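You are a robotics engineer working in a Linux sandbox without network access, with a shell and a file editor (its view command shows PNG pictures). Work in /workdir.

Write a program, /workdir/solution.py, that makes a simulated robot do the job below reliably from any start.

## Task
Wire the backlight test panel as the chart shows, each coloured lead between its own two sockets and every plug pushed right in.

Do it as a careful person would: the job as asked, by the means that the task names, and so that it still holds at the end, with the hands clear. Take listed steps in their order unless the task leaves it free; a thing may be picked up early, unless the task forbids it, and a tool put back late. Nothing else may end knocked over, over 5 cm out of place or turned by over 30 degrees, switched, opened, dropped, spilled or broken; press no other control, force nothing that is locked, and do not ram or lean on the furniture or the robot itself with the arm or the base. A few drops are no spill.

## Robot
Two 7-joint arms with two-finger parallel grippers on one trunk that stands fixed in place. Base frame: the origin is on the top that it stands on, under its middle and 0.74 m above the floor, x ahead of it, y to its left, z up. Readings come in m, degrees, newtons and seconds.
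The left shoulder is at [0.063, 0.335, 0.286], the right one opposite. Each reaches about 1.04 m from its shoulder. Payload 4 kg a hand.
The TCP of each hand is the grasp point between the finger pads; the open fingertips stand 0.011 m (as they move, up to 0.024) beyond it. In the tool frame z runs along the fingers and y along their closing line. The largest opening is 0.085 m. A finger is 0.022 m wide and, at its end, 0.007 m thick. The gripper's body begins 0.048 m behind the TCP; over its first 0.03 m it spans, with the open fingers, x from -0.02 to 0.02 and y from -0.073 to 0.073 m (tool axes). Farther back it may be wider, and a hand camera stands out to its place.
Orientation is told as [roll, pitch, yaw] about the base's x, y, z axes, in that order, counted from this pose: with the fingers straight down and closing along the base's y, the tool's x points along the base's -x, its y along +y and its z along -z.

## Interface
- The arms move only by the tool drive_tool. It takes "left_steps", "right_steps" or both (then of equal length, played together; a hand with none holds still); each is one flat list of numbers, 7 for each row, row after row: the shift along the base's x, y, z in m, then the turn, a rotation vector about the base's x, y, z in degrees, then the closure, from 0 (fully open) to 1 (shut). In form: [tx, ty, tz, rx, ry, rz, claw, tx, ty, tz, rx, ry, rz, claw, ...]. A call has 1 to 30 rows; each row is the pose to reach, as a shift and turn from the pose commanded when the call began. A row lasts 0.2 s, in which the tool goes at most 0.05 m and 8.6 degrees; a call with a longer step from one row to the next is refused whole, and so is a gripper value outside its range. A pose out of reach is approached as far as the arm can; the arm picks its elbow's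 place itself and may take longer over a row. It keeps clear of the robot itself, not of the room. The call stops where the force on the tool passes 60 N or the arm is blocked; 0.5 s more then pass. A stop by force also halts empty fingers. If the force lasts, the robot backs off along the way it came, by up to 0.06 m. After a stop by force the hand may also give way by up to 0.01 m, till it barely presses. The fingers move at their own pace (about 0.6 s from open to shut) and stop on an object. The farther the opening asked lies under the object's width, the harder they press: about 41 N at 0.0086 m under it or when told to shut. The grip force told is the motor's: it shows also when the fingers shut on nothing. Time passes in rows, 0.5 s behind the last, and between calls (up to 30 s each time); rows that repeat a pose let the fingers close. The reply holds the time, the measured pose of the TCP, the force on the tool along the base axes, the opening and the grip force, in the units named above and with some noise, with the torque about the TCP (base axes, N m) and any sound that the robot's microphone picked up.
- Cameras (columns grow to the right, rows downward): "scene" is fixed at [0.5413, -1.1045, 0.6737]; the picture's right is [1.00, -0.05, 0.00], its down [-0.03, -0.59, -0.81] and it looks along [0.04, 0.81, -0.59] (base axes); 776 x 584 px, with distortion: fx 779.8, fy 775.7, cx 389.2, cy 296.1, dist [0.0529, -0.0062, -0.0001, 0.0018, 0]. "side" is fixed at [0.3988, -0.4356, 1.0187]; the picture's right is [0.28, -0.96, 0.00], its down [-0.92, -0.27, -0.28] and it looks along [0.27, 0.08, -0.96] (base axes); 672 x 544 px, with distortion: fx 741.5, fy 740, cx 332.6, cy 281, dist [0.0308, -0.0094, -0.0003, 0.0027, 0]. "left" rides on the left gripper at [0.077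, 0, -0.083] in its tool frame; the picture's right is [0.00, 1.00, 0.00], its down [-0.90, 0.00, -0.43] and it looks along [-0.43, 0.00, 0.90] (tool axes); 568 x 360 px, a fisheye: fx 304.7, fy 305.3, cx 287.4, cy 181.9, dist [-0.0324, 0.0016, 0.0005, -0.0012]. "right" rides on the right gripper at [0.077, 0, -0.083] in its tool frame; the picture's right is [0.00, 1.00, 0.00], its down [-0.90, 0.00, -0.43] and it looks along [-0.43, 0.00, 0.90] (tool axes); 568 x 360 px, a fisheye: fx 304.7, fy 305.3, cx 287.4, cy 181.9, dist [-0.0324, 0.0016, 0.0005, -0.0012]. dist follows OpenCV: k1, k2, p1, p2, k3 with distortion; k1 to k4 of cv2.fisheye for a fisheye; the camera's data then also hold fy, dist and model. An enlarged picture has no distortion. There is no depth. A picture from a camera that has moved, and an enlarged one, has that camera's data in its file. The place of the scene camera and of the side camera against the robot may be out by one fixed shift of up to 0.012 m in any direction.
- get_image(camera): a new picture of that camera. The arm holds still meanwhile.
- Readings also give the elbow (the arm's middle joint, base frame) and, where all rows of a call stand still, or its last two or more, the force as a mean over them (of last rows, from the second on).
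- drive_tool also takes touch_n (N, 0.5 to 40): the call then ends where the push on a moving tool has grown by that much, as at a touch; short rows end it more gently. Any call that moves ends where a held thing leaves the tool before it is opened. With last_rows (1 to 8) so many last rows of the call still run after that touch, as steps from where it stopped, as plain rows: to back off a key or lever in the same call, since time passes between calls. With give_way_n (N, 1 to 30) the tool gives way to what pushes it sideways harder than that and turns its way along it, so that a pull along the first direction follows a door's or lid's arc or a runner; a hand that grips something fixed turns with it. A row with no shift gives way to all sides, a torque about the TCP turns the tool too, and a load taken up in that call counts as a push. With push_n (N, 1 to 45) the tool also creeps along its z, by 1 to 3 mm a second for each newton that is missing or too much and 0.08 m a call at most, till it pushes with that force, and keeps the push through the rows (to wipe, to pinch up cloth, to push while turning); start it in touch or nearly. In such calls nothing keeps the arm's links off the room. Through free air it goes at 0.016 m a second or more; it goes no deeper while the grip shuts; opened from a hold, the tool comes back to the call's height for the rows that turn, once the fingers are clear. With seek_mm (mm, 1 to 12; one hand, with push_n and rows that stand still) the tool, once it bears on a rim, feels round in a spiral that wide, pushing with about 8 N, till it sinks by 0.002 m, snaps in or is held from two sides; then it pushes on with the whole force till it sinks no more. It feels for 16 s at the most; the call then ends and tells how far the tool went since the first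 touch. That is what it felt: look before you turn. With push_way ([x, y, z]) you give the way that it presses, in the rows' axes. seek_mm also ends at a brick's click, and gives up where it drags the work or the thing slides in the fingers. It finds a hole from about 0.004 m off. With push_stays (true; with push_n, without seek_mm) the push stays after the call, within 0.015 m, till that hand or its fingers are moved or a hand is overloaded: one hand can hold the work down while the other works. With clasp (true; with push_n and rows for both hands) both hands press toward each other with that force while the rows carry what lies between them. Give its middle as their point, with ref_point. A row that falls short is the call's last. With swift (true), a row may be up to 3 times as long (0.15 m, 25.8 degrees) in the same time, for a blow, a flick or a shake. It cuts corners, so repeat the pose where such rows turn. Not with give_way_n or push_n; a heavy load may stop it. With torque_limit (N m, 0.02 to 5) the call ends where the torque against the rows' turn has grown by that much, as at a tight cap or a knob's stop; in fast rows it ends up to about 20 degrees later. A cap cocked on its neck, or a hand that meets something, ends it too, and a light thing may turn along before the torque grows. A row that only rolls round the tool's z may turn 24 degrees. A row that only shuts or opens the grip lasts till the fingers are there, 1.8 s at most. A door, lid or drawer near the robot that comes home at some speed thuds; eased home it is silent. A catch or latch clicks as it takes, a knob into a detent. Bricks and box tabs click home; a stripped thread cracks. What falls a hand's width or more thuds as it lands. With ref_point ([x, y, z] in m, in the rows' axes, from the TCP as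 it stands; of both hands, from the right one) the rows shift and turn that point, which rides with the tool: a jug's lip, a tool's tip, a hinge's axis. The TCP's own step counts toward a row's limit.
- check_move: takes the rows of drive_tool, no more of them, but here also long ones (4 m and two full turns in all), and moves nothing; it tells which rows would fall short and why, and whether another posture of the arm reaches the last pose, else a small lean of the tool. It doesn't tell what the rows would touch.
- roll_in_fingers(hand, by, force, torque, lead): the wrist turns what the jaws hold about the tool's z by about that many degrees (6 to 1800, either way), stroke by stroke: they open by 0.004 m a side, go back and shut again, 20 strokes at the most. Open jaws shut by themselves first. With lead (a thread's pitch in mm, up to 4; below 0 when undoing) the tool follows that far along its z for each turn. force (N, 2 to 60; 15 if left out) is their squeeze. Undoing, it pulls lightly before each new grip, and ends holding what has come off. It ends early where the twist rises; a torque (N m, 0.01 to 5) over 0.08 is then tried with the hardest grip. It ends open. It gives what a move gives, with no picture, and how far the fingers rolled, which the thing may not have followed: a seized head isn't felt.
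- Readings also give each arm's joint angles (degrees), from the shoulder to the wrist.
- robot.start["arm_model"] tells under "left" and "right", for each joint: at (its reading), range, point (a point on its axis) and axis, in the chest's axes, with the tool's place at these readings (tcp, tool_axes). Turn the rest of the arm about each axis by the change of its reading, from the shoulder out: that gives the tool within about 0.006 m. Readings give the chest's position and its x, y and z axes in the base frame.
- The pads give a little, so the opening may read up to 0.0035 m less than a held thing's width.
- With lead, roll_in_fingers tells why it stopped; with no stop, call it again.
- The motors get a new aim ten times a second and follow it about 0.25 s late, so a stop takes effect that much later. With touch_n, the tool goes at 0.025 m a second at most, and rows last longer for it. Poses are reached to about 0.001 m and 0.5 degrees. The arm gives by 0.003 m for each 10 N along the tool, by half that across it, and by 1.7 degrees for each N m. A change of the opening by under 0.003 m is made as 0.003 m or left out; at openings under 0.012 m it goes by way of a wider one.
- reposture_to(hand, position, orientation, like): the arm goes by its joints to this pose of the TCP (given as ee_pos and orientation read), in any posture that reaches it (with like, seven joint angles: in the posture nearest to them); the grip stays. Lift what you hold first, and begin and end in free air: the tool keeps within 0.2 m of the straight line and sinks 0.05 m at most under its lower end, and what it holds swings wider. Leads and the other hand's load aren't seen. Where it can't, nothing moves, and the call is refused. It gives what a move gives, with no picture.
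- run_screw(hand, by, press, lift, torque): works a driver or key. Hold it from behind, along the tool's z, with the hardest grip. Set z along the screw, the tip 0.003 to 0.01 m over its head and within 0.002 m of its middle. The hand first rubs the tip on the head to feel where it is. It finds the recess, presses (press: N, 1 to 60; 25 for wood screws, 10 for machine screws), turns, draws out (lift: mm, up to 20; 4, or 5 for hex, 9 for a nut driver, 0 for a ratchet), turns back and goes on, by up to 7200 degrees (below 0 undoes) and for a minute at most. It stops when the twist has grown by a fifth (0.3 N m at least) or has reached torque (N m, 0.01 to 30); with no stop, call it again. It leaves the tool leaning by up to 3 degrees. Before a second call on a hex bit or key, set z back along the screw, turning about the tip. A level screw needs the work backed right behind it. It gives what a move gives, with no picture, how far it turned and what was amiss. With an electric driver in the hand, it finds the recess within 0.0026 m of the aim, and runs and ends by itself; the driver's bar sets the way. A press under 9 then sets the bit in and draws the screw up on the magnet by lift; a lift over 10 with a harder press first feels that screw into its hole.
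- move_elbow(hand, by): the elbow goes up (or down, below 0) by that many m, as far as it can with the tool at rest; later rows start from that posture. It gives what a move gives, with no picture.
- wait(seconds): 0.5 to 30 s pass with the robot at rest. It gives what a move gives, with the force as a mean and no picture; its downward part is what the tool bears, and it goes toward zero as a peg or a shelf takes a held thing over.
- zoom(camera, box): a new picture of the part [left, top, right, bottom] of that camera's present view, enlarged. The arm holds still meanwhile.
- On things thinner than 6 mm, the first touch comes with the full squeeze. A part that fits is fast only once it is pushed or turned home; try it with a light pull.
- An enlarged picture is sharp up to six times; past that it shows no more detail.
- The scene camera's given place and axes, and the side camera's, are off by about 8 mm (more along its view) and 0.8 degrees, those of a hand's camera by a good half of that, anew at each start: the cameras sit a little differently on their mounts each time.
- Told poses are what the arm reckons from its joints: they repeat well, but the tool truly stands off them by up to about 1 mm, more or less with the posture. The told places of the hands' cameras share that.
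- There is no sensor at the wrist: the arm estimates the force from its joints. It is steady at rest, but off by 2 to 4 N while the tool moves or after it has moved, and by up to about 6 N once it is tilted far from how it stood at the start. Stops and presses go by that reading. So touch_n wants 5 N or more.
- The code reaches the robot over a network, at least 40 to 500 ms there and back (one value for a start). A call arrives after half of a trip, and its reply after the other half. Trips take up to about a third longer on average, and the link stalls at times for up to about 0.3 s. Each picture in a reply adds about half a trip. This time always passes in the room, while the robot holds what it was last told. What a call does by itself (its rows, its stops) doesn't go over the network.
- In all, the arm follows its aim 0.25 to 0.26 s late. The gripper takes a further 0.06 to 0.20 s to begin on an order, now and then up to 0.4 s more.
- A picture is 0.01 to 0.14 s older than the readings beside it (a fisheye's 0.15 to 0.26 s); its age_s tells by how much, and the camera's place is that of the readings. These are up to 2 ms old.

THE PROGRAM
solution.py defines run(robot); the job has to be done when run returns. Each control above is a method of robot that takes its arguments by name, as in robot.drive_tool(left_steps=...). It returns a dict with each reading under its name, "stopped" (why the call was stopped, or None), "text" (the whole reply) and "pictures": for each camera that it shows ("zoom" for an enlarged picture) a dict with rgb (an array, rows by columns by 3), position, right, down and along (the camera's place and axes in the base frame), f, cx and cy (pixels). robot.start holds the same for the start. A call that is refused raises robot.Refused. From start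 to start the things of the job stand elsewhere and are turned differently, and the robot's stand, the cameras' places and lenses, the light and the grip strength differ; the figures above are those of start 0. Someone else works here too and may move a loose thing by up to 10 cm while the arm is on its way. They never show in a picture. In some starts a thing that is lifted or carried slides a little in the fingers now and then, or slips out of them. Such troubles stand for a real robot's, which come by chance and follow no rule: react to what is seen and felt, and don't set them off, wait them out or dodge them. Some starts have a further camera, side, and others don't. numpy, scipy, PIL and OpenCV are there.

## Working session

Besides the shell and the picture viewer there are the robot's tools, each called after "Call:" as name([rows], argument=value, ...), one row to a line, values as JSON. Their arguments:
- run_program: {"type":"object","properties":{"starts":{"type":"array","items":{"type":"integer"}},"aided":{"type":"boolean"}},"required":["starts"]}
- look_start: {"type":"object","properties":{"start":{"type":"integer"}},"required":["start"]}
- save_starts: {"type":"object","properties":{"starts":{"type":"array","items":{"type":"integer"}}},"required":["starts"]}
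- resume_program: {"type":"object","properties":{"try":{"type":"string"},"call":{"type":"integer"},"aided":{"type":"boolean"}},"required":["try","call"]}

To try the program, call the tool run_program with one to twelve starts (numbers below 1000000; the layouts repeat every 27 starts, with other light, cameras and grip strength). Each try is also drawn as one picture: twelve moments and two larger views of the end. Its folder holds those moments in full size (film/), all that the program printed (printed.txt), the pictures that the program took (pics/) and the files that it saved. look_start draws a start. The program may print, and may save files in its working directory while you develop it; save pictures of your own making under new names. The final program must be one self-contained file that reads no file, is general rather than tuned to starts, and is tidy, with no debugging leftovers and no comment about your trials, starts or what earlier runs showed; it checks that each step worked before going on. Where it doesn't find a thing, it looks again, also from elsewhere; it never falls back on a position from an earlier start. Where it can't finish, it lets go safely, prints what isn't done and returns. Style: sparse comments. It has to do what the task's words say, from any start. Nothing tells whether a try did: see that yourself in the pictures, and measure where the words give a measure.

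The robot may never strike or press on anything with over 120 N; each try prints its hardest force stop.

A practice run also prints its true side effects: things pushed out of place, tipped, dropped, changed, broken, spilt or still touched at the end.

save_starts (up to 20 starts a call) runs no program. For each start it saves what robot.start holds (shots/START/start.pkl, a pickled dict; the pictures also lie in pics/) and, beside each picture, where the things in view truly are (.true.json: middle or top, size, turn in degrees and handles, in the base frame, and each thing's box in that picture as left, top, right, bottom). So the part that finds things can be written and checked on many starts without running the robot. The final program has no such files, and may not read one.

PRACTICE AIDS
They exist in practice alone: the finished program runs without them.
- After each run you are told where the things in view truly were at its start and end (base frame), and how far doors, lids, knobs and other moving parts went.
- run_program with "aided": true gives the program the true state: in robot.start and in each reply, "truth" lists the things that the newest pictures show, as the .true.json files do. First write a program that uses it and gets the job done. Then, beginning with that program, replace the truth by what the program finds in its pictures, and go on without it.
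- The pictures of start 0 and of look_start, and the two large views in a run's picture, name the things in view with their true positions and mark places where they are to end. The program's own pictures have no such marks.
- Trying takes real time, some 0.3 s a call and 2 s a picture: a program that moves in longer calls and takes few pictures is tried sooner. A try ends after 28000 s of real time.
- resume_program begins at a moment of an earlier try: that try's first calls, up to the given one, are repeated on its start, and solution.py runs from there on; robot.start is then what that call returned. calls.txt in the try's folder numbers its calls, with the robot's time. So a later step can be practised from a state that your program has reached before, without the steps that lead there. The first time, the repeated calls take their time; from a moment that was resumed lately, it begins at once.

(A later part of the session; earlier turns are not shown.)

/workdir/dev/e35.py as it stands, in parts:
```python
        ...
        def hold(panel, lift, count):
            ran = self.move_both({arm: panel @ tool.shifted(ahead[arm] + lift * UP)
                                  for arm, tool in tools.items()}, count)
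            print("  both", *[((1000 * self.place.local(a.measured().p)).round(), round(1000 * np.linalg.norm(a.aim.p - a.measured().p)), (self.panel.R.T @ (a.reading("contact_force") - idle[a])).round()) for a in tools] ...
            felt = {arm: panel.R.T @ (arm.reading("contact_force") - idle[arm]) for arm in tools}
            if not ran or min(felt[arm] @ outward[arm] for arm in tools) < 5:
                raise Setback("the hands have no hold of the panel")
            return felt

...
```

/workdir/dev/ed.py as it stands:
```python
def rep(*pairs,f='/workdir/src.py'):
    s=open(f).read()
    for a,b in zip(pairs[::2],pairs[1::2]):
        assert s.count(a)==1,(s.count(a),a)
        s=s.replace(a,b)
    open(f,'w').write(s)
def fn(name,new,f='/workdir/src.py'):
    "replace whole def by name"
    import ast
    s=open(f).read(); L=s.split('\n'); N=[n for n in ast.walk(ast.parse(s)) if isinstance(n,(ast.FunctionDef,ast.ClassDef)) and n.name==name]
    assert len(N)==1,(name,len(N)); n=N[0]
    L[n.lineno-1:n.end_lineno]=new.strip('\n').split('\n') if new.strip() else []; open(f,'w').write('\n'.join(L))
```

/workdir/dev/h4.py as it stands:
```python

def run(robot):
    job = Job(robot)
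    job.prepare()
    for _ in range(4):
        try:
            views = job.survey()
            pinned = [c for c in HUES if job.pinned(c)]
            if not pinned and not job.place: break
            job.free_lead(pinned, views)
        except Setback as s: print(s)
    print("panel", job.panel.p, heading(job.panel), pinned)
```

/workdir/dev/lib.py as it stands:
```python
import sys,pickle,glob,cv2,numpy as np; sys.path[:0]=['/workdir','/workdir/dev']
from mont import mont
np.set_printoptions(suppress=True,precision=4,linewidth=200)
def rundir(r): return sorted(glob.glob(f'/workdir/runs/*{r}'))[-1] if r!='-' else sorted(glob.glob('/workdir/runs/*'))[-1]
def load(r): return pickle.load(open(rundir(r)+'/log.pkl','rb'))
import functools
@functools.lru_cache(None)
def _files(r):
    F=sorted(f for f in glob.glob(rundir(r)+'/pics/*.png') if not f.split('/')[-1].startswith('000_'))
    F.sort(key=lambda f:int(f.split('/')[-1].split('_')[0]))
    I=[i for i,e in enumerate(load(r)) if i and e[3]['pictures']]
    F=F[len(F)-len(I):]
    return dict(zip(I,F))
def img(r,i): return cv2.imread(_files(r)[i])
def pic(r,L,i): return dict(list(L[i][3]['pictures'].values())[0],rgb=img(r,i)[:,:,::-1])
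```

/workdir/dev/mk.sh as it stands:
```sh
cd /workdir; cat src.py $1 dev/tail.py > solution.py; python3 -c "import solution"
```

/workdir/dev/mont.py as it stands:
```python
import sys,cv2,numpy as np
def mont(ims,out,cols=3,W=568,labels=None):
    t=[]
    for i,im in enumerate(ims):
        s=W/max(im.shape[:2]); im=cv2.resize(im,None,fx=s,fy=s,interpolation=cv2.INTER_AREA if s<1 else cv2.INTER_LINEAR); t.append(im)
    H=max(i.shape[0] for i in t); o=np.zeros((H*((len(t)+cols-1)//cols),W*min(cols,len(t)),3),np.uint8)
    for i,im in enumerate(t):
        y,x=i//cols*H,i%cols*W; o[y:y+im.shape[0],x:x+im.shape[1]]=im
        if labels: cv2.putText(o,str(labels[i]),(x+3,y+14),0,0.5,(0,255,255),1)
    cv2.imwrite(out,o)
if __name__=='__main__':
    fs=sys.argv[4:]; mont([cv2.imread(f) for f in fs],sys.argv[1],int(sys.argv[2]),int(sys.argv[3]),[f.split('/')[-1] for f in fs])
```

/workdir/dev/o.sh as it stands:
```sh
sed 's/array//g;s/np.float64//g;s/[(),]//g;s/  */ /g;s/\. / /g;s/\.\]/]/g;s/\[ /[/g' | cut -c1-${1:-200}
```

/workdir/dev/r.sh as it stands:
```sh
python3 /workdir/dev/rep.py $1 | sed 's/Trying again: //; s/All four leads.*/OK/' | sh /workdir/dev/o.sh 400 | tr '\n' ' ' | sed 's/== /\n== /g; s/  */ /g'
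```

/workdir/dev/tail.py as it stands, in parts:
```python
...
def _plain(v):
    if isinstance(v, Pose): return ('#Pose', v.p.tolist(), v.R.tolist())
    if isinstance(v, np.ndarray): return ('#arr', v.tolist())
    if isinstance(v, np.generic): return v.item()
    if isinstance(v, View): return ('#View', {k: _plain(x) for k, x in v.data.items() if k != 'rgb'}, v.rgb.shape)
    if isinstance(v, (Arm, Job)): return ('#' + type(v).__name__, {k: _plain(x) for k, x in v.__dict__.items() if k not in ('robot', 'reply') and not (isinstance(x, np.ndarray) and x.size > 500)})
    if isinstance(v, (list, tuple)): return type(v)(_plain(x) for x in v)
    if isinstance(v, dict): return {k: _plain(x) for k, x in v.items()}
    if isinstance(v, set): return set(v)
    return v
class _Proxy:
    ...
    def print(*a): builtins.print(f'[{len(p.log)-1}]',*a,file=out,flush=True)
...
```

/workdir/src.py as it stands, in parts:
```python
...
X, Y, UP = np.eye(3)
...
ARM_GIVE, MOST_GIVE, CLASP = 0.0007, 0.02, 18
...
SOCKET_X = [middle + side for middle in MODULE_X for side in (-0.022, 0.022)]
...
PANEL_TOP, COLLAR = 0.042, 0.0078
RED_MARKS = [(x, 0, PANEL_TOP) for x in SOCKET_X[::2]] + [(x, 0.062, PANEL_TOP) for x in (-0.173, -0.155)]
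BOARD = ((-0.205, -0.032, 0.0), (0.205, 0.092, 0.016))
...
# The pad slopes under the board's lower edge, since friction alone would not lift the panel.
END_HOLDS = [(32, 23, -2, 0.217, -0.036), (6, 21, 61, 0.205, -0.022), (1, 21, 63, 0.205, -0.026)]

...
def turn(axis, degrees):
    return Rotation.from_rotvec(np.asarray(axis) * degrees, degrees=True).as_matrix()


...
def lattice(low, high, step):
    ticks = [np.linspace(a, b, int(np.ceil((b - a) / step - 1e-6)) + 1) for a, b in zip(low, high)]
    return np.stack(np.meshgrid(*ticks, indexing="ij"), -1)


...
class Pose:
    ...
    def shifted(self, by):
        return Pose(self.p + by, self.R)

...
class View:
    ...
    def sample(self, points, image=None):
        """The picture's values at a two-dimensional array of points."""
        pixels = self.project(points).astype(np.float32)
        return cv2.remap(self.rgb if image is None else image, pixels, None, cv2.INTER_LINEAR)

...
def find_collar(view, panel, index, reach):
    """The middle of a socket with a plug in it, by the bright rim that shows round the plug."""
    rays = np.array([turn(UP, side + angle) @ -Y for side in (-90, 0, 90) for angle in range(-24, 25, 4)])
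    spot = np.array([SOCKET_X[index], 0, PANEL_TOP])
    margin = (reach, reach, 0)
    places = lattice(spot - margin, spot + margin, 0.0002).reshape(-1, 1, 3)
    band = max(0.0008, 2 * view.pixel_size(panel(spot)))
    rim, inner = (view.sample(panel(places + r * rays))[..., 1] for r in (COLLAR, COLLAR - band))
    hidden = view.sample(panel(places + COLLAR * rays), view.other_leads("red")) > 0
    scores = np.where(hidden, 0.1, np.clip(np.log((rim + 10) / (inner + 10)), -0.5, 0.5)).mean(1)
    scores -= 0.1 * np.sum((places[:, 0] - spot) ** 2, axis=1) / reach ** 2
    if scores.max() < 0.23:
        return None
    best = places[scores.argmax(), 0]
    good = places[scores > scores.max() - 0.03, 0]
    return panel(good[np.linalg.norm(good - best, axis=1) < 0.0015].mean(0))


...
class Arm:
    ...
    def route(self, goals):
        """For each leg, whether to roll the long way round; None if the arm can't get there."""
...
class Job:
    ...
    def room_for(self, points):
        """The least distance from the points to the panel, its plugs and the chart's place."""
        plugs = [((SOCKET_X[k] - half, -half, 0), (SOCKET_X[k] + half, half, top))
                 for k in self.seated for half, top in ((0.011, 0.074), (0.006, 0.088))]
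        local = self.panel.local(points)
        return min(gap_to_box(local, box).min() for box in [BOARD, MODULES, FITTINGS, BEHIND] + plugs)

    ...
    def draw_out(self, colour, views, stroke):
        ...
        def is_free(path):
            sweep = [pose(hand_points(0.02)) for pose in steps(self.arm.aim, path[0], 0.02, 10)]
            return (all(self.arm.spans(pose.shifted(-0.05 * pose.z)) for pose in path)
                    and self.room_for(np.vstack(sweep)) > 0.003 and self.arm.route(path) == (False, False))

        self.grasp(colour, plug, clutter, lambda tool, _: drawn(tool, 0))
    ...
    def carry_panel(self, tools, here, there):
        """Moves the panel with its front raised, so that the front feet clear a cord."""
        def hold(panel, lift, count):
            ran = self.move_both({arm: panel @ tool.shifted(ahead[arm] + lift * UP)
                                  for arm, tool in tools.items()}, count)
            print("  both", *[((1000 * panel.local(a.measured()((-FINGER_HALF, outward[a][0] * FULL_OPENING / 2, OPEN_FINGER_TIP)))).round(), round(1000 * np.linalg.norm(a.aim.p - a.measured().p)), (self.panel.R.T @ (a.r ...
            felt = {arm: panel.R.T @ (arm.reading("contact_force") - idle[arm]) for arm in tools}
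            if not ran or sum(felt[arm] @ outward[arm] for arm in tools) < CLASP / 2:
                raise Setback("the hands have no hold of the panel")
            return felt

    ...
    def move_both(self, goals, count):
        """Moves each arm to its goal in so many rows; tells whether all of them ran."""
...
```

```bash
cd /workdir/dev && cat > e39.py <<'E'
from ed import *
rep('if not ran or min(felt[arm] @ outward[arm] for arm in tools) < 5:','if not ran or sum(felt[arm] @ outward[arm] for arm in tools) < CLASP / 2:')
E
python3 e39.py; cp ../src.py src_v9.py
cat > fin.sh <<'E'
cd /workdir; grep -v '# DEV' src.py > solution.py; python3 -c "import solution"; awk 'length>104{print FILENAME": "FNR": "length}' solution.py; wc -l solution.py
E
sh fin.sh; cd ..; python3 - <<'E'
import ast,re,collections
s=open('solution.py').read(); t=ast.parse(s)
words=collections.Counter(re.findall(r'\w+',s))
for n in ast.walk(t):
    if isinstance(n,(ast.FunctionDef,ast.ClassDef)) and words[n.name]<2: print('unused',n.name)
    if isinstance(n,ast.Name) and isinstance(n.ctx,ast.Store) and words[n.id]<2: print('unused var',n.id,n.lineno)
    if isinstance(n,ast.FunctionDef):
        seg=collections.Counter(x.id for x in ast.walk(n) if isinstance(x,ast.Name) and isinstance(x.ctx,ast.Load))
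        for x in ast.walk(n):
            if isinstance(x,ast.Name) and isinstance(x.ctx,ast.Store) and not seg[x.id] and x.id!='_': print('local unused',n.name,x.id)
        for a in n.args.args:
            if not seg[a.arg] and a.arg!='self': print('arg unused',n.name,a.arg)
E
grep -n '#' solution.py; sed -n '/def reach_end/,/def see_held/p' solution.py
```

```text
solution.py: 28: 106
solution.py: 281: 106
solution.py: 1010: 107
1365 solution.py
unused __matmul__
unused __call__
22:# Panel frame: origin on the table under the middle of the socket row, x along it, y to the back.
36:# Ways to bear on an end with one pad: its yaw, tilt and lean, and the place of its front corner.
37:# The pad slopes under the board's lower edge, since friction alone would not lift the panel.
40:# Plug frame: origin where the pin leaves the body, z along the pin.
57:# ---------------------------------------------------------------- geometry
164:# ---------------------------------------------------------------- pictures
535:# ---------------------------------------------------------------- arms
632:# ---------------------------------------------------------------- the job
653:    # ---- looking
819:    # ---- planning
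914:    # ---- handling
1063:        # The arms bend, so each is aimed ahead until it presses squarely and hard enough.
1070:        # Swinging about one rear foot first asks the least friction of the pads.
1182:            # The wrist gives under the push; leaning against that keeps the pin from binding.
    def reach_end(self, arm, end, place):
        """Sets one finger's pad beside an end of the panel; gives the tool in the panel's frame."""
        arm.set_opening(FULL_OPENING)
        for yaw, tilt, lean, x, y in END_HOLDS:
            R = turn(UP, end * yaw) @ turn(Y, end * tilt) @ turn(X, lean) @ axes(-UP, Y)
            corner = R @ (-FINGER_HALF, end * FULL_OPENING / 2, OPEN_FINGER_TIP)
            tool = Pose((end * x, y, 0) - corner, R)
            first, last = (panel @ tool.shifted(0.005 * end * X) for panel in (self.panel, place))
            if max(arm.stretch(first), arm.stretch(last)) < FULL_STRETCH:
                with suppress(OutOfReach):
                    arm.move(raised(first, 0.11), then=[first, last])
                    arm.line(first.shifted(0.02 * UP), 0.015)
                    arm.line(first, 0.005)
                    return tool
        raise OutOfReach("an end of the panel is out of reach")

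    def restore_panel(self):
        """Takes the panel between both hands and sets it back in its place."""
        there = self.place.shifted(0.006 * self.place.y)
        tools = {}
        try:
            for arm, end in ((self.helper, -1), (self.arm, 1)):
                tools[arm] = self.reach_end(arm, end, there)
            self.carry_panel(tools, self.panel, there)
        finally:
            self.move_both({arm: arm.measured().shifted(np.copysign(0.008, tool.p[0]) * there.x)
                            for arm, tool in tools.items()}, 8)
            for arm in tools:
                arm.line(raised(arm.aim, 0.1), 0.02)
            self.park_helper()

    def carry_panel(self, tools, here, there):
        """Moves the panel with its front raised, so that the front feet clear a cord."""
        def hold(panel, lift, count):
            ran = self.move_both({arm: panel @ tool.shifted(ahead[arm] + lift * UP)
                                  for arm, tool in tools.items()}, count)
            felt = {arm: panel.R.T @ (arm.reading("contact_force") - idle[arm]) for arm in tools}
            if not ran or sum(felt[arm] @ outward[arm] for arm in tools) < CLASP / 2:
                raise Setback("the hands have no hold of the panel")
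            return felt

        idle = {arm: arm.reading("contact_force") for arm in tools}
        outward = {arm: np.sign(tool.p[0]) * X for arm, tool in tools.items()}
        # The arms bend, so each is aimed ahead until it presses squarely and hard enough.
        ahead = {arm: -0.008 * outward[arm] for arm in tools}
        for _ in range(3):
            for arm, force in hold(here, 0, 6).items():
                ahead[arm] += ARM_GIVE * (force - CLASP * outward[arm])
            excess = max(1, max(map(np.linalg.norm, ahead.values())) / MOST_GIVE)
            ahead = {arm: ahead[arm] / excess for arm in tools}
        # Swinging about one rear foot first asks the least friction of the pads.
        swung = there.shifted(min(here(REAR_FEET) - there(REAR_FEET), key=np.linalg.norm))
        hold(here, 0.02, 10)
        hold(swung, 0.022, 18)
        self.panel = self.place
        hold(there, 0.02, 8)
        hold(there, 0.004, 8)

    def move_both(self, goals, count):
        """Moves each arm to its goal in so many rows; tells whether all of them ran."""
        rows = {}
        for arm, goal in goals.items():
            change = Rotation.from_matrix(goal.R @ arm.aim.R.T).as_rotvec(degrees=True)
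            rows |= arm.rows([Pose(arm.aim.p + t * (goal.p - arm.aim.p), turn(change, t) @ arm.aim.R)
                              for t in np.linspace(0, 1, count + 1)[1:]])
        reply = self.robot.drive_tool(**rows) if rows else None
        return all([arm.note(reply, goal) for arm, goal in goals.items()])

    def free_lead(self, pinned, views):
        """The panel's end comes along when the cord is drawn, and is then lifted back over it."""
        self.freeing += 1
        self.place = self.place or self.panel
        feet = FRONT_FOOT * [(1, 1, 1), (-1, 1, 1)]
        advance = np.max((self.place(feet) - self.panel(feet)) @ self.panel.y)
        if pinned and advance < 0.036:
            self.draw_out(pinned[0], views, 0.05 - advance)
        elif advance > 0.018:
            self.restore_panel()
        else:
            self.place = None

    def see_held(self, colour, half):
```

```bash
cd /workdir/dev && cat > e40.py <<'E'
from ed import *
rep('''RED_MARKS = [(x, 0, PANEL_TOP) for x in SOCKET_X[::2]] + [(x, 0.062, PANEL_TOP) for x in (-0.173, -0.155)]''',
'''RED_DIGITS = [(-0.173, 0.062, PANEL_TOP), (-0.155, 0.062, PANEL_TOP)]
RED_MARKS = [(x, 0, PANEL_TOP) for x in SOCKET_X[::2]] + RED_DIGITS''',
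'''    rays = np.array([turn(UP, side + angle) @ -Y for side in (-90, 0, 90) for angle in range(-24, 25, 4)])''',
'''    rays = np.array([turn(UP, side + angle) @ -Y
                     for side in (-90, 0, 90) for angle in range(-24, 25, 4)])''',
'''                    and self.room_for(np.vstack(sweep)) > 0.003 and self.arm.route(path) == (False, False))''',
'''                    and self.room_for(np.vstack(sweep)) > 0.003
                    and self.arm.route(path) == (False, False))''',
'''        self.panel = self.place
        hold(there, 0.02, 8)''','''        hold(there, 0.02, 8)''',
'''            self.carry_panel(tools, self.panel, there)
''','''            self.carry_panel(tools, self.panel, there)
            self.panel = self.place
''')
E
python3 e40.py; cd ..; sh dev/mk.sh
```

```text
(no output)
```

Call:
run_program(starts=[222,223,240,217,242,225,226,239])

```text
start 222: the program ran to its end; ended at 844 s after 555 calls; force stops 0; side effects: none; picture: runs/050_start222/film.png
truly, at the start (base frame, m): red patch lead middle [0.722, -0.446, 0.003]; red banana plug middle [0.582, -0.336, 0.006], turned 109.0 degrees; red banana plug middle [0.862, -0.557, 0.006], turned 121.0 degrees; yellow patch lead middle [0.603, -0.234, 0.003]; yellow banana plug middle [0.517, -0.077, 0.006], turned 119.0 degrees; yellow banana plug middle [0.69, -0.39, 0.006], turned 111.0 degrees; green patch lead middle [0.529, -0.382, 0.003]; green banana plug middle [0.419, -0.241, 0.006], turned 90.0 degrees; green banana plug middle [0.639, -0.522, 0.006], turned 83.0 degrees; blue patch lead middle [0.605, -0.432, 0.003]; blue banana plug middle [0.484, -0.3, 0.006], turned -148.0 degrees; blue banana plug middle [0.728, -0.561, 0.006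], turned 145.0 degrees
truly, at the end (base frame, m): red patch lead middle [0.612, -0.224, 0.067]; red banana plug middle [0.567, -0.172, 0.054], turned -47.0 degrees; red banana plug middle [0.638, -0.243, 0.054], turned -138.0 degrees; yellow patch lead middle [0.701, -0.305, 0.092]; yellow banana plug middle [0.669, -0.274, 0.054], turned 48.0 degrees; yellow banana plug middle [0.78, -0.384, 0.054], turned 52.0 degrees; green patch lead middle [0.743, -0.337, 0.112]; green banana plug middle [0.709, -0.313, 0.054], turned 134.0 degrees; green banana plug middle [0.811, -0.415, 0.054], turned -134.0 degrees; blue patch lead middle [0.687, -0.274, 0.13]; blue banana plug middle [0.598, -0.203, 0.054], turned 45.0 degrees; blue banana plug middle [0.74, -0.344, 0.054], turned 137.0 degrees; green lithium cell middle [0.906, -0.654, 0.038], turned -70.0 degrees; green lithium cell middle [0.937, -0.623, 0.038], turned -33.0 degrees; green lithium cell middle [0.931, -0.68, 0.038], turned -46.0 degrees; green lithium cell middle [0.962, -0.648, 0.038], turned -59.0 degrees

start 223: the simulator could not run this start; take another

start 240: the program ran to its end; ended at 820 s after 468 calls; force stops 0; side effects: none; picture: runs/050_start240/film.png
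truly, at the start (base frame, m): red patch lead middle [0.501, -0.333, 0.004]; red banana plug middle [0.388, -0.195, 0.006], turned -165.0 degrees; red banana plug middle [0.611, -0.474, 0.006], turned 80.0 degrees; yellow patch lead middle [0.765, -0.389, 0.003]; yellow banana plug middle [0.607, -0.305, 0.006], turned -179.0 degrees; yellow banana plug middle [0.923, -0.472, 0.006], turned 154.0 degrees; green patch lead middle [0.644, -0.487, 0.005]; green banana plug middle [0.477, -0.476, 0.006], turned 45.0 degrees; green banana plug middle [0.802, -0.565, 0.006], turned -145.0 degrees; blue patch lead middle [0.547, -0.386, 0.003]; blue banana plug middle [0.387, -0.307, 0.006], turned 168.0 degrees; blue banana plug middle [0.707, -0.465, 0.006], turned 165.0 degrees; wiring chart middle [0.837, -0.153, 0.133], turned -45.0 degrees; backlight test panel middle [0.712, -0.273, 0.028], turned -45.0 degrees
truly, at the end (base frame, m): red patch lead middle [0.634, -0.201, 0.142]; red banana plug middle [0.567, -0.174, 0.054], turned 46.0 degrees; red banana plug middle [0.639, -0.244, 0.054], turned 135.0 degrees; yellow patch lead middle [0.735, -0.352, 0.134]; yellow banana plug middle [0.67, -0.275, 0.054], turned 46.0 degrees; yellow banana plug middle [0.78, -0.385, 0.054], turned 130.0 degrees; green patch lead middle [0.739, -0.349, 0.123]; green banana plug middle [0.709, -0.315, 0.054], turned 134.0 degrees; green banana plug middle [0.812, -0.416, 0.054], turned -134.0 degrees; blue patch lead middle [0.659, -0.26, 0.108]; blue banana plug middle [0.598, -0.205, 0.054], turned 135.0 degrees; blue banana plug middle [0.741, -0.346, 0.054], turned -134.0 degrees; green lithium cell middle [0.906, -0.654, 0.038], turned -70.0 degrees; green lithium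 cell middle [0.937, -0.623, 0.038], turned -33.0 degrees; green lithium cell middle [0.931, -0.68, 0.038], turned -46.0 degrees; green lithium cell middle [0.962, -0.648, 0.038], turned -59.0 degrees

start 217: the program ran to its end; ended at 688 s after 466 calls; force stops 0; side effects: none; picture: runs/050_start217/film.png
truly, at the start (base frame, m): red patch lead middle [0.693, -0.445, 0.003]; red banana plug middle [0.566, -0.319, 0.006], turned 119.0 degrees; red banana plug middle [0.82, -0.57, 0.006], turned 126.0 degrees; yellow patch lead middle [0.609, -0.27, 0.003]; yellow banana plug middle [0.503, -0.127, 0.008], turned 127.0 degrees; yellow banana plug middle [0.714, -0.414, 0.006], turned 120.0 degrees; green patch lead middle [0.611, -0.483, 0.003]; green banana plug middle [0.478, -0.364, 0.006], turned 115.0 degrees; green banana plug middle [0.744, -0.602, 0.006], turned 142.0 degrees; blue patch lead middle [0.587, -0.417, 0.003]; blue banana plug middle [0.511, -0.255, 0.006], turned 133.0 degrees; blue banana plug middle [0.662, -0.579, 0.006], turned -66.0 degrees
truly, at the end (base frame, m): red patch lead middle [0.608, -0.238, 0.079]; red banana plug middle [0.563, -0.184, 0.054], turned -45.0 degrees; red banana plug middle [0.636, -0.252, 0.054], turned -134.0 degrees; yellow patch lead middle [0.754, -0.31, 0.131]; yellow banana plug middle [0.668, -0.282, 0.054], turned 51.0 degrees; yellow banana plug middle [0.782, -0.388, 0.054], turned -135.0 degrees; green patch lead middle [0.746, -0.343, 0.109]; green banana plug middle [0.709, -0.32, 0.054], turned 136.0 degrees; green banana plug middle [0.814, -0.419, 0.054], turned -132.0 degrees; blue patch lead middle [0.682, -0.288, 0.132]; blue banana plug middle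 [0.595, -0.214, 0.054], turned 47.0 degrees; blue banana plug middle [0.741, -0.35, 0.054], turned 138.0 degrees; green lithium cell middle [0.906, -0.654, 0.038], turned -70.0 degrees; green lithium cell middle [0.937, -0.623, 0.038], turned -33.0 degrees; green lithium cell middle [0.931, -0.68, 0.038], turned -46.0 degrees; green lithium cell middle [0.962, -0.648, 0.038], turned -59.0 degrees

start 242: the simulator could not run this start; take another

start 225: the program ran to its end; ended at 705 s after 435 calls; force stops 0; side effects: none; picture: runs/050_start225/film.png
truly, at the start (base frame, m): red patch lead middle [0.589, -0.405, 0.003]; red banana plug middle [0.461, -0.299, 0.006], turned -24.0 degrees; red banana plug middle [0.696, -0.542, 0.006], turned -20.0 degrees; yellow patch lead middle [0.585, -0.291, 0.003]; yellow banana plug middle [0.458, -0.182, 0.006], turned 43.0 degrees; yellow banana plug middle [0.703, -0.405, 0.006], turned 47.0 degrees; green patch lead middle [0.515, -0.331, 0.003]; green banana plug middle [0.403, -0.195, 0.006], turned 64.0 degrees; green banana plug middle [0.639, -0.454, 0.006], turned -40.0 degrees; blue patch lead middle [0.565, -0.28, 0.004]; blue banana plug middle [0.474, -0.126, 0.006], turned 77.0 degrees; blue banana plug middle [0.66, -0.432, 0.006], turned 143.0 degrees
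truly, at the end (base frame, m): red patch lead middle [0.64, -0.207, 0.125]; red banana plug middle [0.562, -0.17, 0.054], turned 134.0 degrees; red banana plug middle [0.632, -0.241, 0.054], turned 45.0 degrees; yellow patch lead middle [0.734, -0.297, 0.131]; yellow banana plug middle [0.663, -0.273, 0.054], turned 132.0 degrees; yellow banana plug middle [0.772, -0.384, 0.054], turned -137.0 degrees; green patch lead middle [0.759, -0.329, 0.132]; green banana plug middle [0.803, -0.415, 0.054], turned 45.0 degrees; green banana plug middle [0.702, -0.313, 0.054], turned -135.0 degrees; blue patch lead middle [0.688, -0.267, 0.125]; blue banana plug middle [0.593, -0.201, 0.054], turned 44.0 degrees; blue banana plug middle [0.733, -0.344, 0.054], turned -136.0 degrees; green lithium cell middle [0.906, -0.654, 0.038], turned -70.0 degrees; green lithium cell middle [0.937, -0.623, 0.038], turned -33.0 degrees; green lithium cell middle [0.931, -0.68, 0.038], turned -46.0 degrees; backlight test panel middle [0.704, -0.272, 0.028], turned -46.0 degrees

start 226: the program ran to its end; ended at 647 s after 434 calls; force stops 0; side effects: none; picture: runs/050_start226/film.png
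truly, at the start (base frame, m): red patch lead middle [0.511, -0.441, 0.004]; red banana plug middle [0.385, -0.32, 0.006], turned -133.0 degrees; red banana plug middle [0.641, -0.559, 0.006], turned 95.0 degrees; yellow patch lead middle [0.646, -0.413, 0.003]; yellow banana plug middle [0.518, -0.288, 0.006], turned 154.0 degrees; yellow banana plug middle [0.773, -0.538, 0.006], turned 160.0 degrees; green patch lead middle [0.575, -0.537, 0.004]; green banana plug middle [0.443, -0.422, 0.006], turned 113.0 degrees; green banana plug middle [0.701, -0.659, 0.006], turned -128.0 degrees; blue patch lead middle [0.593, -0.474, 0.003]; blue banana plug middle [0.465, -0.349, 0.006], turned 160.0 degrees; blue banana plug middle [0.72, -0.599, 0.006], turned 168.0 degrees; backlight test panel middle [0.711, -0.342, 0.028], turned -46.0 degrees
truly, at the end (base frame, m): red patch lead middle [0.634, -0.282, 0.141]; red banana plug middle [0.639, -0.312, 0.054], turned -45.0 degrees; red banana plug middle [0.569, -0.24, 0.054], turned -135.0 degrees; yellow patch lead middle [0.75, -0.391, 0.138]; yellow banana plug middle [0.67, -0.343, 0.054], turned 44.0 degrees; yellow banana plug middle [0.779, -0.455, 0.054], turned -135.0 degrees; green patch lead middle [0.75, -0.413, 0.14]; green banana plug middle [0.709, -0.383, 0.054], turned 134.0 degrees; green banana plug middle [0.809, -0.486, 0.054], turned -135.0 degrees; blue patch lead middle [0.687, -0.343, 0.131]; blue banana plug middle [0.6, -0.271, 0.054], turned 45.0 degrees; blue banana plug middle [0.739, -0.415, 0.054], turned 136.0 degrees; green lithium cell middle [0.906, -0.725, 0.038], turned -70.0 degrees; green lithium cell middle [0.937, -0.694, 0.038], turned -33.0 degrees; green lithium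 cell middle [0.931, -0.75, 0.038], turned -46.0 degrees; green lithium cell middle [0.962, -0.719, 0.038], turned -59.0 degrees

start 239: the simulator could not run this start; take another
```

```bash
cd /workdir/dev && sh r.sh 050
```

```text
== 050_start217 [44] free 0.0 ['yellow'] [61] turn 79 79 [62] turn 79 0 [63] draw [1.8405 2.6856 0.2 ] None [78] free 0.033 [] [83] hold -2 0.615 0.609 [87] hold 63 0.718 0.687 [88] both [-215 -36 2] 5 [-11 -1 3] [204 -27 1] 6 [15 6 -6] [89] both [-215 -37 2] 10 [-17 0 3] [204 -27 1] 11 [12 -1 -1] [90] both [-215 -37 2] 11 [-17 -1 1] [204 -27 1] 14 [20 4 -2] [91] both [-215 -36 10] 20 [-14 -1 -11] [203 -28 9] 14 [16 1 -12] [92] both [-206 -38 26] 4 [-5 1 -3] [194 -20 16] 1 [3 -0 -3] [98] the hands have no hold of the panel. [109] free 0.017 [] 114:y60mm14N 155:y3-0mm18N 196:r2-0mm25N 238:r01mm24N 280:b1-0mm19N 322:b5-1mm23N 365:g7-1mm20N 408:g4-1mm18N [466] OK 
== 050_start222 [44] free 0.0 ['yellow'] [61] turn 87 87 [63] turn 87 0 [64] draw [5.2115 8.4983 -4.5 ] None [79] free 0.056 ['yellow'] [85] hold -2 0.612 0.604 [89] hold 63 0.726 0.677 [90] both [-215 -37 3] 6 [-12 2 5] [203 -27 1] 6 [16 5 -5] [91] both [-215 -37 3] 10 [-15 1 2] [203 -27 1] 9 [13 -0 1] [92] both [-215 -36 3] 12 [-20 1 3] [203 -28 1] 12 [25 4 -4] [93] both [-215 -36 11] 19 [-10 -1 -11] [203 -28 10] 10 [11 -4 -6] [94] both [-216 -37 13] 20 [-11 -1 -12] [203 -26 13] 9 [10 -4 -8] [95] both [-218 -37 6] 26 [-12 -1 -12] [201 -26 13] 7 [6 -7 -1] [96] both [-217 -36 5] 14 [-19 1 -3] [201 -26 10] 14 [3 -11 13] [107] free -0.0 ['yellow'] [124] turn -7 -7 [125] turn -7 0 [126] draw [7.1839 7.8001 -5.3 ] None [141] free 0.048 ['yellow'] [146] hold -2 0.605 0.604 [150] hold 63 0.711 0.677 [151] both [-214 -36 3] 5 [-8 1 2] [203 -27 1] 6 [11 5 -4] [152] both [-214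 -36 3] 11 [-20 2 4] [203 -27 1] 11 [19 3 -4] [153] both [-214 -36 3] 10 [-15 0 0] [203 -27 1] 13 [15 -1 1] [154] both [-215 -35 13] 18 [-14 0 -11] [202 -27 12] 13 [17 2 -13] [155] both [-215 -38 14] 19 [-15 -1 -12] [202 -28 15] 13 [13 -2 -7] [156] both [-215 -38 12] 19 [-16 -2 -12] [202 -30 12] 13 [10 -3 -8] [157] both [-215 -38 3] 15 [-16 -2 -3] [202 -30 2] 14 [9 -8 -0] [168] free -0.001 [] 173:r2-0mm21N 216:r0<slid 0.77 0mm 3d>0mm20N 258:y6 [266] there is no room to grip a yellow plug. 271:y3-1mm24N 314:y6 [322] there is no room to grip a yellow plug. 327:b1-0mm23N 369:b50mm20N 411:g7-1mm21N 455:g4-1mm17N 497:y6-1mm15N [555] OK 
== 050_start223 [44] free 0.0 ['yellow'] [61] turn -87 -44 [63] turn -87 0 [64] draw [-6.5185 6.3506 -1.4 ] None [79] free 0.048 ['yellow'] [84] hold -2 0.608 0.613 [88] hold 61 0.656 0.718 [89] both [-217 -36 2] 7 [-13 0 5] [203 -22 2] 6 [11 2 -3] [90] both [-217 -36 3] 11 [-19 -0 4] [203 -22 2] 12 [17 4 -1] [91] both [-217 -36 3] 11 [-16 1 -1] [203 -22 2] 13 [15 -1 1] [92] both [-217 -35 15] 17 [-16 2 -10] [202 -25 12] 15 [18 0 -13] [93] both [-211 -35 26] 6 [-8 -1 -2] [190 -20 19] 1 [5 -3 -4] [94] both [-211 -40 25] 8 [-9 -5 -1] [190 -19 18] 1 [5 -2 -4] [95] both [-211 -37 17] 9 [-14 -4 9] [194 -16 15] 13 [4 2 9] [112] free 0.026 ['yellow'] [129] turn -58 -14 [130] turn -58 0 [131] draw [-5.1499 6.1097 -1.9 ] None [140] free 0.028 ['yellow'] [157] turn -51 -13 [158] turn -51 0 [159] draw [-5.9293 5.6784 -1.9 ] None [168] free 0.03 [] [173] hold -2 0.61 0.613 [177] hold 61 0.681 0.718 [178] both [-216 -36 2] 7 [-13 -0 4] [203 -23 2] 6 [8 4 -4] [179] both [-216 -36 2] 10 [-17 0 2] [203 -23 2] 14 [15 4 -3] [180] both [-216 -36 2] 11 [-18 -0 2] [203 -23 1] 16 [17 1 -0] [181] both [-217 -35 13] 18 [-12 3 -13] [203 -24 12] 16 [17 1 -9] [182] both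 [-217 -36 15] 18 [-14 -0 -10] [202 -28 13] 18 [15 -3 -9] [183] both [-216 -41 14] 17 [-12 -5 -9] [203 -29 13] 19 [16 -5 -7] [184] both [-217 -40 3] 14 [-14 -3 -3] [203 -29 1] 20 [18 -7 -3] [195] free 0.002 [] 200:b1-0mm17N 241:b5-1mm22N 284:y3-0mm24N 327:y6-1mm18N 370:r0 
== 050_start225 44:b1-1mm13N 87:b5-0mm20N 130:y60mm19N 173:y3-1mm20N 216:g4 251:g70mm13N 293:g4-1mm13N 334:r00mm22N 377:r2-0mm19N [435] OK 
== 050_start226 44:y3-1mm20N 86:y6-1mm20N 129:b1-1mm23N 171:b5-2mm19N 214:r0 247:r0-1mm21N 289:r2-1mm20N 331:g7-1mm19N 375:g4-1mm18N [434] OK 
== 050_start239 44:r0-1mm16N 85:r2<slid 0.83 5mm 3d>1mm19N 127:g7-0mm16N 170:g4-1mm16N 212:b5 245:y3-1mm17N 287:y6-0mm14N 329:b5 
== 050_start240 [44] free 0.0 ['yellow'] [61] turn -87 -43 [63] turn -87 0 [64] draw [-5.0912 6.7712 -5.2 ] None [79] free 0.051 ['yellow'] [84] hold -2 0.599 0.604 [88] hold 61 0.647 0.711 [89] both [-215 -36 3] 5 [-13 -0 4] [205 -23 2] 7 [11 4 -2] [90] both [-215 -36 3] 9 [-17 -0 4] [205 -23 2] 13 [16 3 -2] [91] both [-215 -36 3] 10 [-16 -0 0] [205 -23 2] 14 [15 -1 1] [92] both [-216 -35 15] 17 [-16 3 -9] [203 -26 13] 17 [19 0 -11] [93] both [-215 -35 20] 14 [-16 -0 -6] [204 -30 14] 19 [22 -1 -13] [94] both [-214 -43 19] 14 [-14 -6 -6] [205 -31 13] 20 [22 -0 -12] [95] both [-215 -42 8] 12 [-17 -7 1] [204 -30 2] 19 [22 -2 -5] [106] free 0.002 [] 111:y3-0mm16N 153:y60mm14N 195:g70mm18N 239:g4-1mm17N 281:r0-0mm20N 324:r20mm23N 367:b5-0mm20N 411:b1-1mm15N [468] OK 
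== 050_start242 [44] free 0.0 ['blue'] [61] turn 87 87 [62] turn 87 0 [63] draw [4.133 4.3507 -2.6 ] None [78] free 0.035 ['blue'] [95] turn 12 12 [96] turn 12 0 [97] draw [-0.982 0.189 0 ] None [106] free 0.035 [] [111] hold -2 0.611 0.608 [115] hold 61 0.727 0.695 [116] both [-215 -36 3] 6 [-10 1 5] [204 -23 2] 7 [14 5 -6] [117] both [-215 -36 3] 10 [-18 1 4] [204 -24 2] 12 [10 -2 -0] [118] both [-215 -36 3] 12 [-18 0 1] [204 -25 2] 15 [23 5 -3] [119] both [-216 -36 15] 17 [-14 1 -11] [203 -26 9] 14 [15 -3 -12] [120] both [-205 -36 29] 1 [0 -1 -4] [196 -18 17] 3 [5 1 -2] [126] the hands have no hold of the panel. [137] free 0.028 [] [142] hold -2 0.605 0.608 [146] hold 61 0.71 0.695 [147] both [-215 -36 3] 6 [-12 -0 3] [204 -23 2] 7 [13 6 -6] [148] both [-215 -36 3] 9 [-17 -0 3] [205 -23 2] 12 [11 -1 1] [149] both [-215 -36 3] 10 [-18 -0 2] [204 -23 2] 16 [21 5 -2] [150] both [-216 -36 14] 16 [-14 1 -11] [204 -25 10] 16 [16 -2 -10] [151] both [-208 -37 25] 4 [-5 -2 -6] [192 -15 17] 1 [3 -0 -1] [157] the hands have no hold of the panel. [168] free 0.017 [] 173:b5-0mm23N 216:b1-0mm19N 258:y3-1mm22N 309:y61mm16N 351:r00mm18N 393:r2 
```

```bash
cd /workdir; for d in runs/050_* runs/033_*; do echo $d $(stat -c %y $d/pics/000_scene.png | cut -c12-19) $(stat -c %y $d/pics/$(ls -t $d/pics | head -1) | cut -c12-19) $(ls $d/pics | wc -l) $(ls $d | tr '\n' ' '); done; nproc; free -g | head -2; cat /sys/fs/cgroup/memory.max /sys/fs/cgroup/memory.events 2>/dev/null; df -h . | tail -1
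```

```text
runs/050_start217 00:00:00 00:00:00 198 calls.txt film film.png log.pkl out.txt pics printed.txt solution.py states.pkl
runs/050_start222 00:00:00 00:00:00 228 calls.txt film film.png log.pkl out.txt pics printed.txt solution.py states.pkl
runs/050_start223 00:00:00 00:00:00 156 out.txt pics printed.txt solution.py
runs/050_start225 00:00:00 00:00:00 178 calls.txt film film.png log.pkl out.txt pics printed.txt solution.py states.pkl
runs/050_start226 00:00:00 00:00:00 178 calls.txt film film.png log.pkl out.txt pics printed.txt solution.py states.pkl
runs/050_start239 00:00:00 00:00:00 146 out.txt pics printed.txt solution.py
runs/050_start240 00:00:00 00:00:00 192 calls.txt film film.png log.pkl out.txt pics printed.txt solution.py states.pkl
runs/050_start242 00:00:00 00:00:00 166 out.txt pics printed.txt solution.py
runs/033_start135 00:00:00 00:00:00 168 calls.txt film film.png log.pkl out.txt pics printed.txt solution.py states.pkl
runs/033_start137 00:00:00 00:00:00 122 out.txt pics printed.txt solution.py
runs/033_start138 00:00:00 00:00:00 168 calls.txt film film.png log.pkl out.txt pics printed.txt solution.py states.pkl
runs/033_start139 00:00:00 00:00:00 170 calls.txt film film.png log.pkl out.txt pics printed.txt solution.py states.pkl
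runs/033_start140 00:00:00 00:00:00 88 out.txt pics printed.txt solution.py
runs/033_start143 00:00:00 00:00:00 118 out.txt pics printed.txt solution.py
runs/033_start144 00:00:00 00:00:00 202 calls.txt film film.png log.pkl out.txt pics printed.txt solution.py states.pkl
runs/033_start146 00:00:00 00:00:00 170 calls.txt film film.png log.pkl out.txt pics printed.txt solution.py states.pkl
runs/033_start147 00:00:00 00:00:00 92 out.txt pics printed.txt solution.py
runs/033_start148 00:00:00 00:00:00 122 out.txt pics printed.txt solution.py
runs/033_start149 00:00:00 00:00:00 168 calls.txt film film.png log.pkl out.txt pics printed.txt solution.py states.pkl
runs/033_start159 00:00:00 00:00:00 164 out.txt pics printed.txt solution.py
2
               total        used        free      shared  buff/cache   available
Mem:               3           0           3           0           0           3
/dev/vda        252G  8.1G   74G  10% /
```

```bash
cd /workdir && for d in runs/050_* runs/033_* runs/031_*; do echo ${d#runs/} $(stat -c %y $d/solution.py | cut -c12-19) $(stat -c %y $d/out.txt | cut -c12-19) $(test -f $d/film.png && echo ok || echo CUT); done; uptime
```

```text
050_start217 23:25:29 23:51:18 ok
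050_start222 23:25:11 23:54:57 ok
050_start223 23:25:33 23:36:54 CUT
050_start225 23:25:33 23:52:07 ok
050_start226 23:25:32 23:50:31 ok
050_start239 23:25:07 23:36:39 CUT
050_start240 23:25:11 23:53:29 ok
050_start242 23:25:12 23:37:00 CUT
033_start135 20:49:31 21:19:33 ok
033_start137 20:49:41 21:08:33 CUT
033_start138 20:49:40 21:19:33 ok
033_start139 20:49:20 21:19:36 ok
033_start140 20:49:29 20:54:06 CUT
033_start143 20:49:20 21:08:24 CUT
033_start144 20:49:39 21:25:22 ok
033_start146 20:49:20 21:19:46 ok
033_start147 20:49:39 20:54:10 CUT
033_start148 20:49:29 21:08:28 CUT
033_start149 20:49:30 21:20:38 ok
033_start159 20:49:20 21:08:24 CUT
031_start109 19:34:08 19:44:17 ok
031_start114 19:33:59 19:44:49 ok
031_start115 19:34:00 19:44:36 ok
031_start118 19:33:59 19:44:08 ok
031_start132 19:34:08 19:45:26 ok
031_start134 19:33:59 19:44:14 ok
 00:00:26 up 11:17,  0 users,  load average: 0.00, 1.39, 4.43
```

```bash
cd /workdir/dev && sed -i "s/return ('#arr', v.tolist())/return ('#arr', (v[::25] if v.size > 150 else v).tolist())/" tail.py && cat > t42.py <<'E'
from lib import *
from src import *
ims=[];names=[]
for a in sys.argv[1:]:
  r,I=a.split(':'); L=load(r); S=pickle.load(open(rundir(r)+'/states.pkl','rb'))
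  for i in map(int,I.split(',')):
    st=S[i][1]; P=Pose(st['panel'][1],np.array(st['panel'][2])); err=np.array(st['mount_error'][1])
    Z=[j for j in range(i+1) if L[j][0]=='zoom' and L[j][1].endswith('survey')][-2:]
    area=lattice((-0.3,-0.2,0.003),(0.3,0.12,0.003),0.001)[:,:,0]
    out=np.zeros(area.shape,np.float32)
    for j in Z:
        v=View(pic(r,L,j),err); out=np.maximum(out,v.sample(P(area)))
    ims.append(np.ascontiguousarray(out.transpose(1,0,2)[::-1,:,::-1]).astype(np.uint8)); names.append(f'{r} {i}')
mont(ims,'/workdir/out/a.jpg',3,520,names)
E
python3 t42.py 050_start222:79,107,258,314,497 050_start242:78
```

```text
Traceback (most recent call last):
  File "/workdir/dev/t42.py", line 5, in <module>
    r,I=a.split(':'); L=load(r); S=pickle.load(open(rundir(r)+'/states.pkl','rb'))
                        ~~~~^^^
  File "/workdir/dev/lib.py", line 5, in load
    def load(r): return pickle.load(open(rundir(r)+'/log.pkl','rb'))
                                    ~~~~^^^^^^^^^^^^^^^^^^^^^^^^^^^
FileNotFoundError: [Errno 2] No such file or directory: '/workdir/runs/050_start242/log.pkl'
```

View /workdir/out/a.jpg

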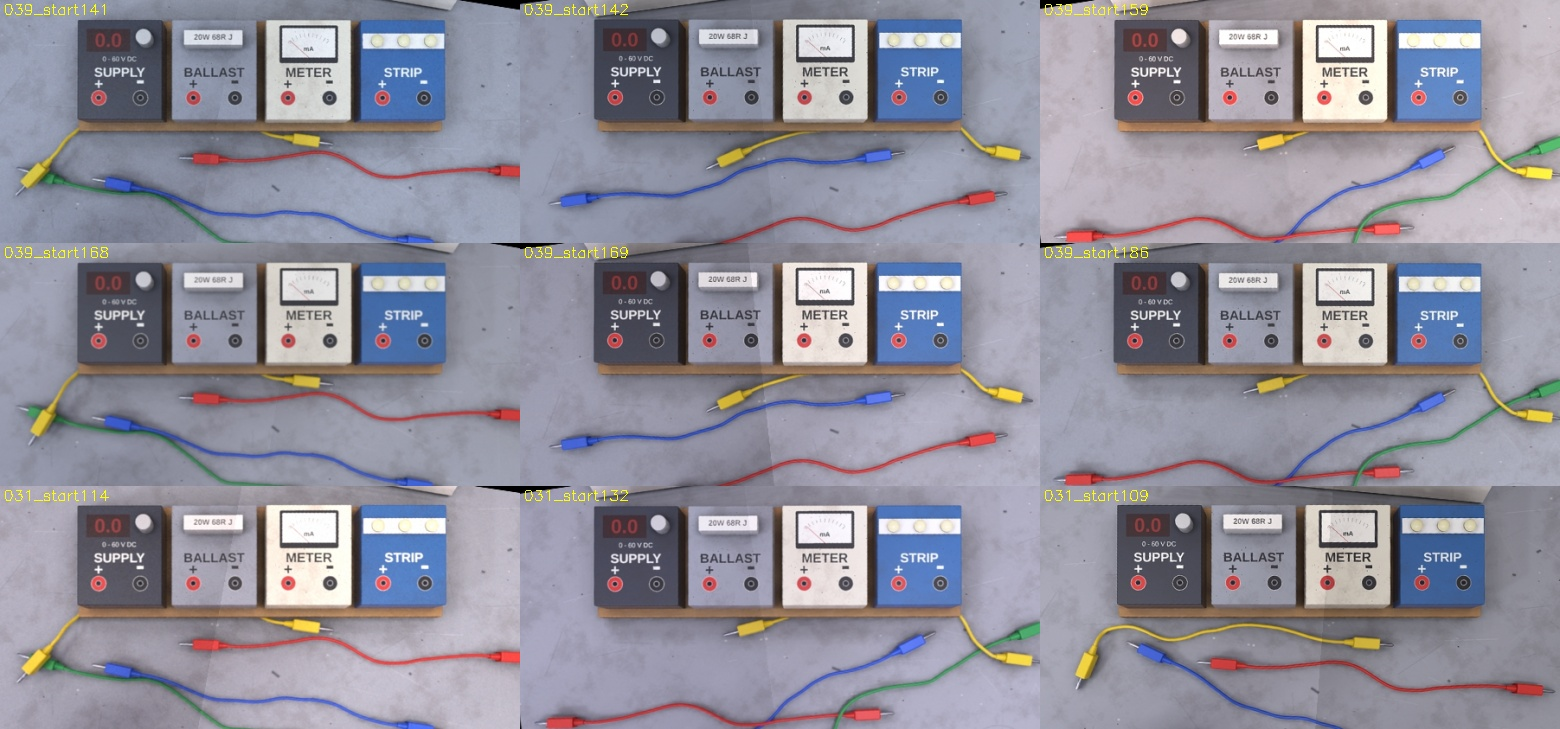

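```bash
cd /workdir/dev && python3 t42.py 050_start222:107,258,497
```

```text
(no output)
```

View /workdir/out/a.jpg

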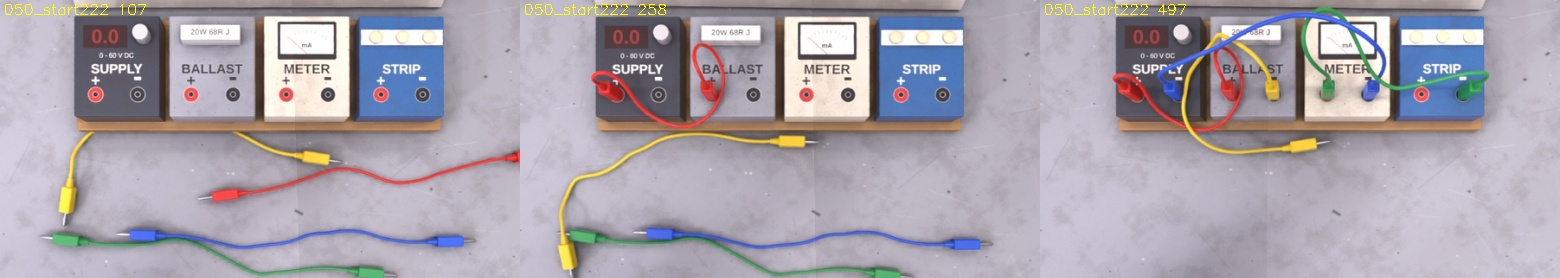

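```bash
cd /workdir/dev && cat > e41.py <<'E'
from ed import *
rep('''            ran = self.move_both({arm: panel @ tool.shifted(ahead[arm] + lift * UP)
                                  for arm, tool in tools.items()}, count)
''','''            shifts = {arm: ahead[arm] + lift * (UP - 0.18 * outward[arm]) for arm in tools}
            ran = self.move_both({arm: panel @ tools[arm].shifted(shifts[arm]) for arm in tools}, count)
''','(32, 23, -2, 0.217, -0.036), (6, 21, 61,','(28, 24, -2, 0.216, -0.036), (5, 23, 61,',
'hold(here, 0.02, 10)','hold(here, 0.021, 7)','hold(swung, 0.022, 18)','hold(swung, 0.023, 12)','hold(there, 0.02, 8)','hold(there, 0.02, 6)')
E
python3 e41.py; cd ..; sed -i 's/range(4)/range(2)/; s/    print("panel".*/    job.survey(); print("panel", job.panel.p, heading(job.panel), [c for c in HUES if job.pinned(c)])/' dev/h4.py; sh dev/mk.sh dev/h4.py
```

```text
(no output)
```

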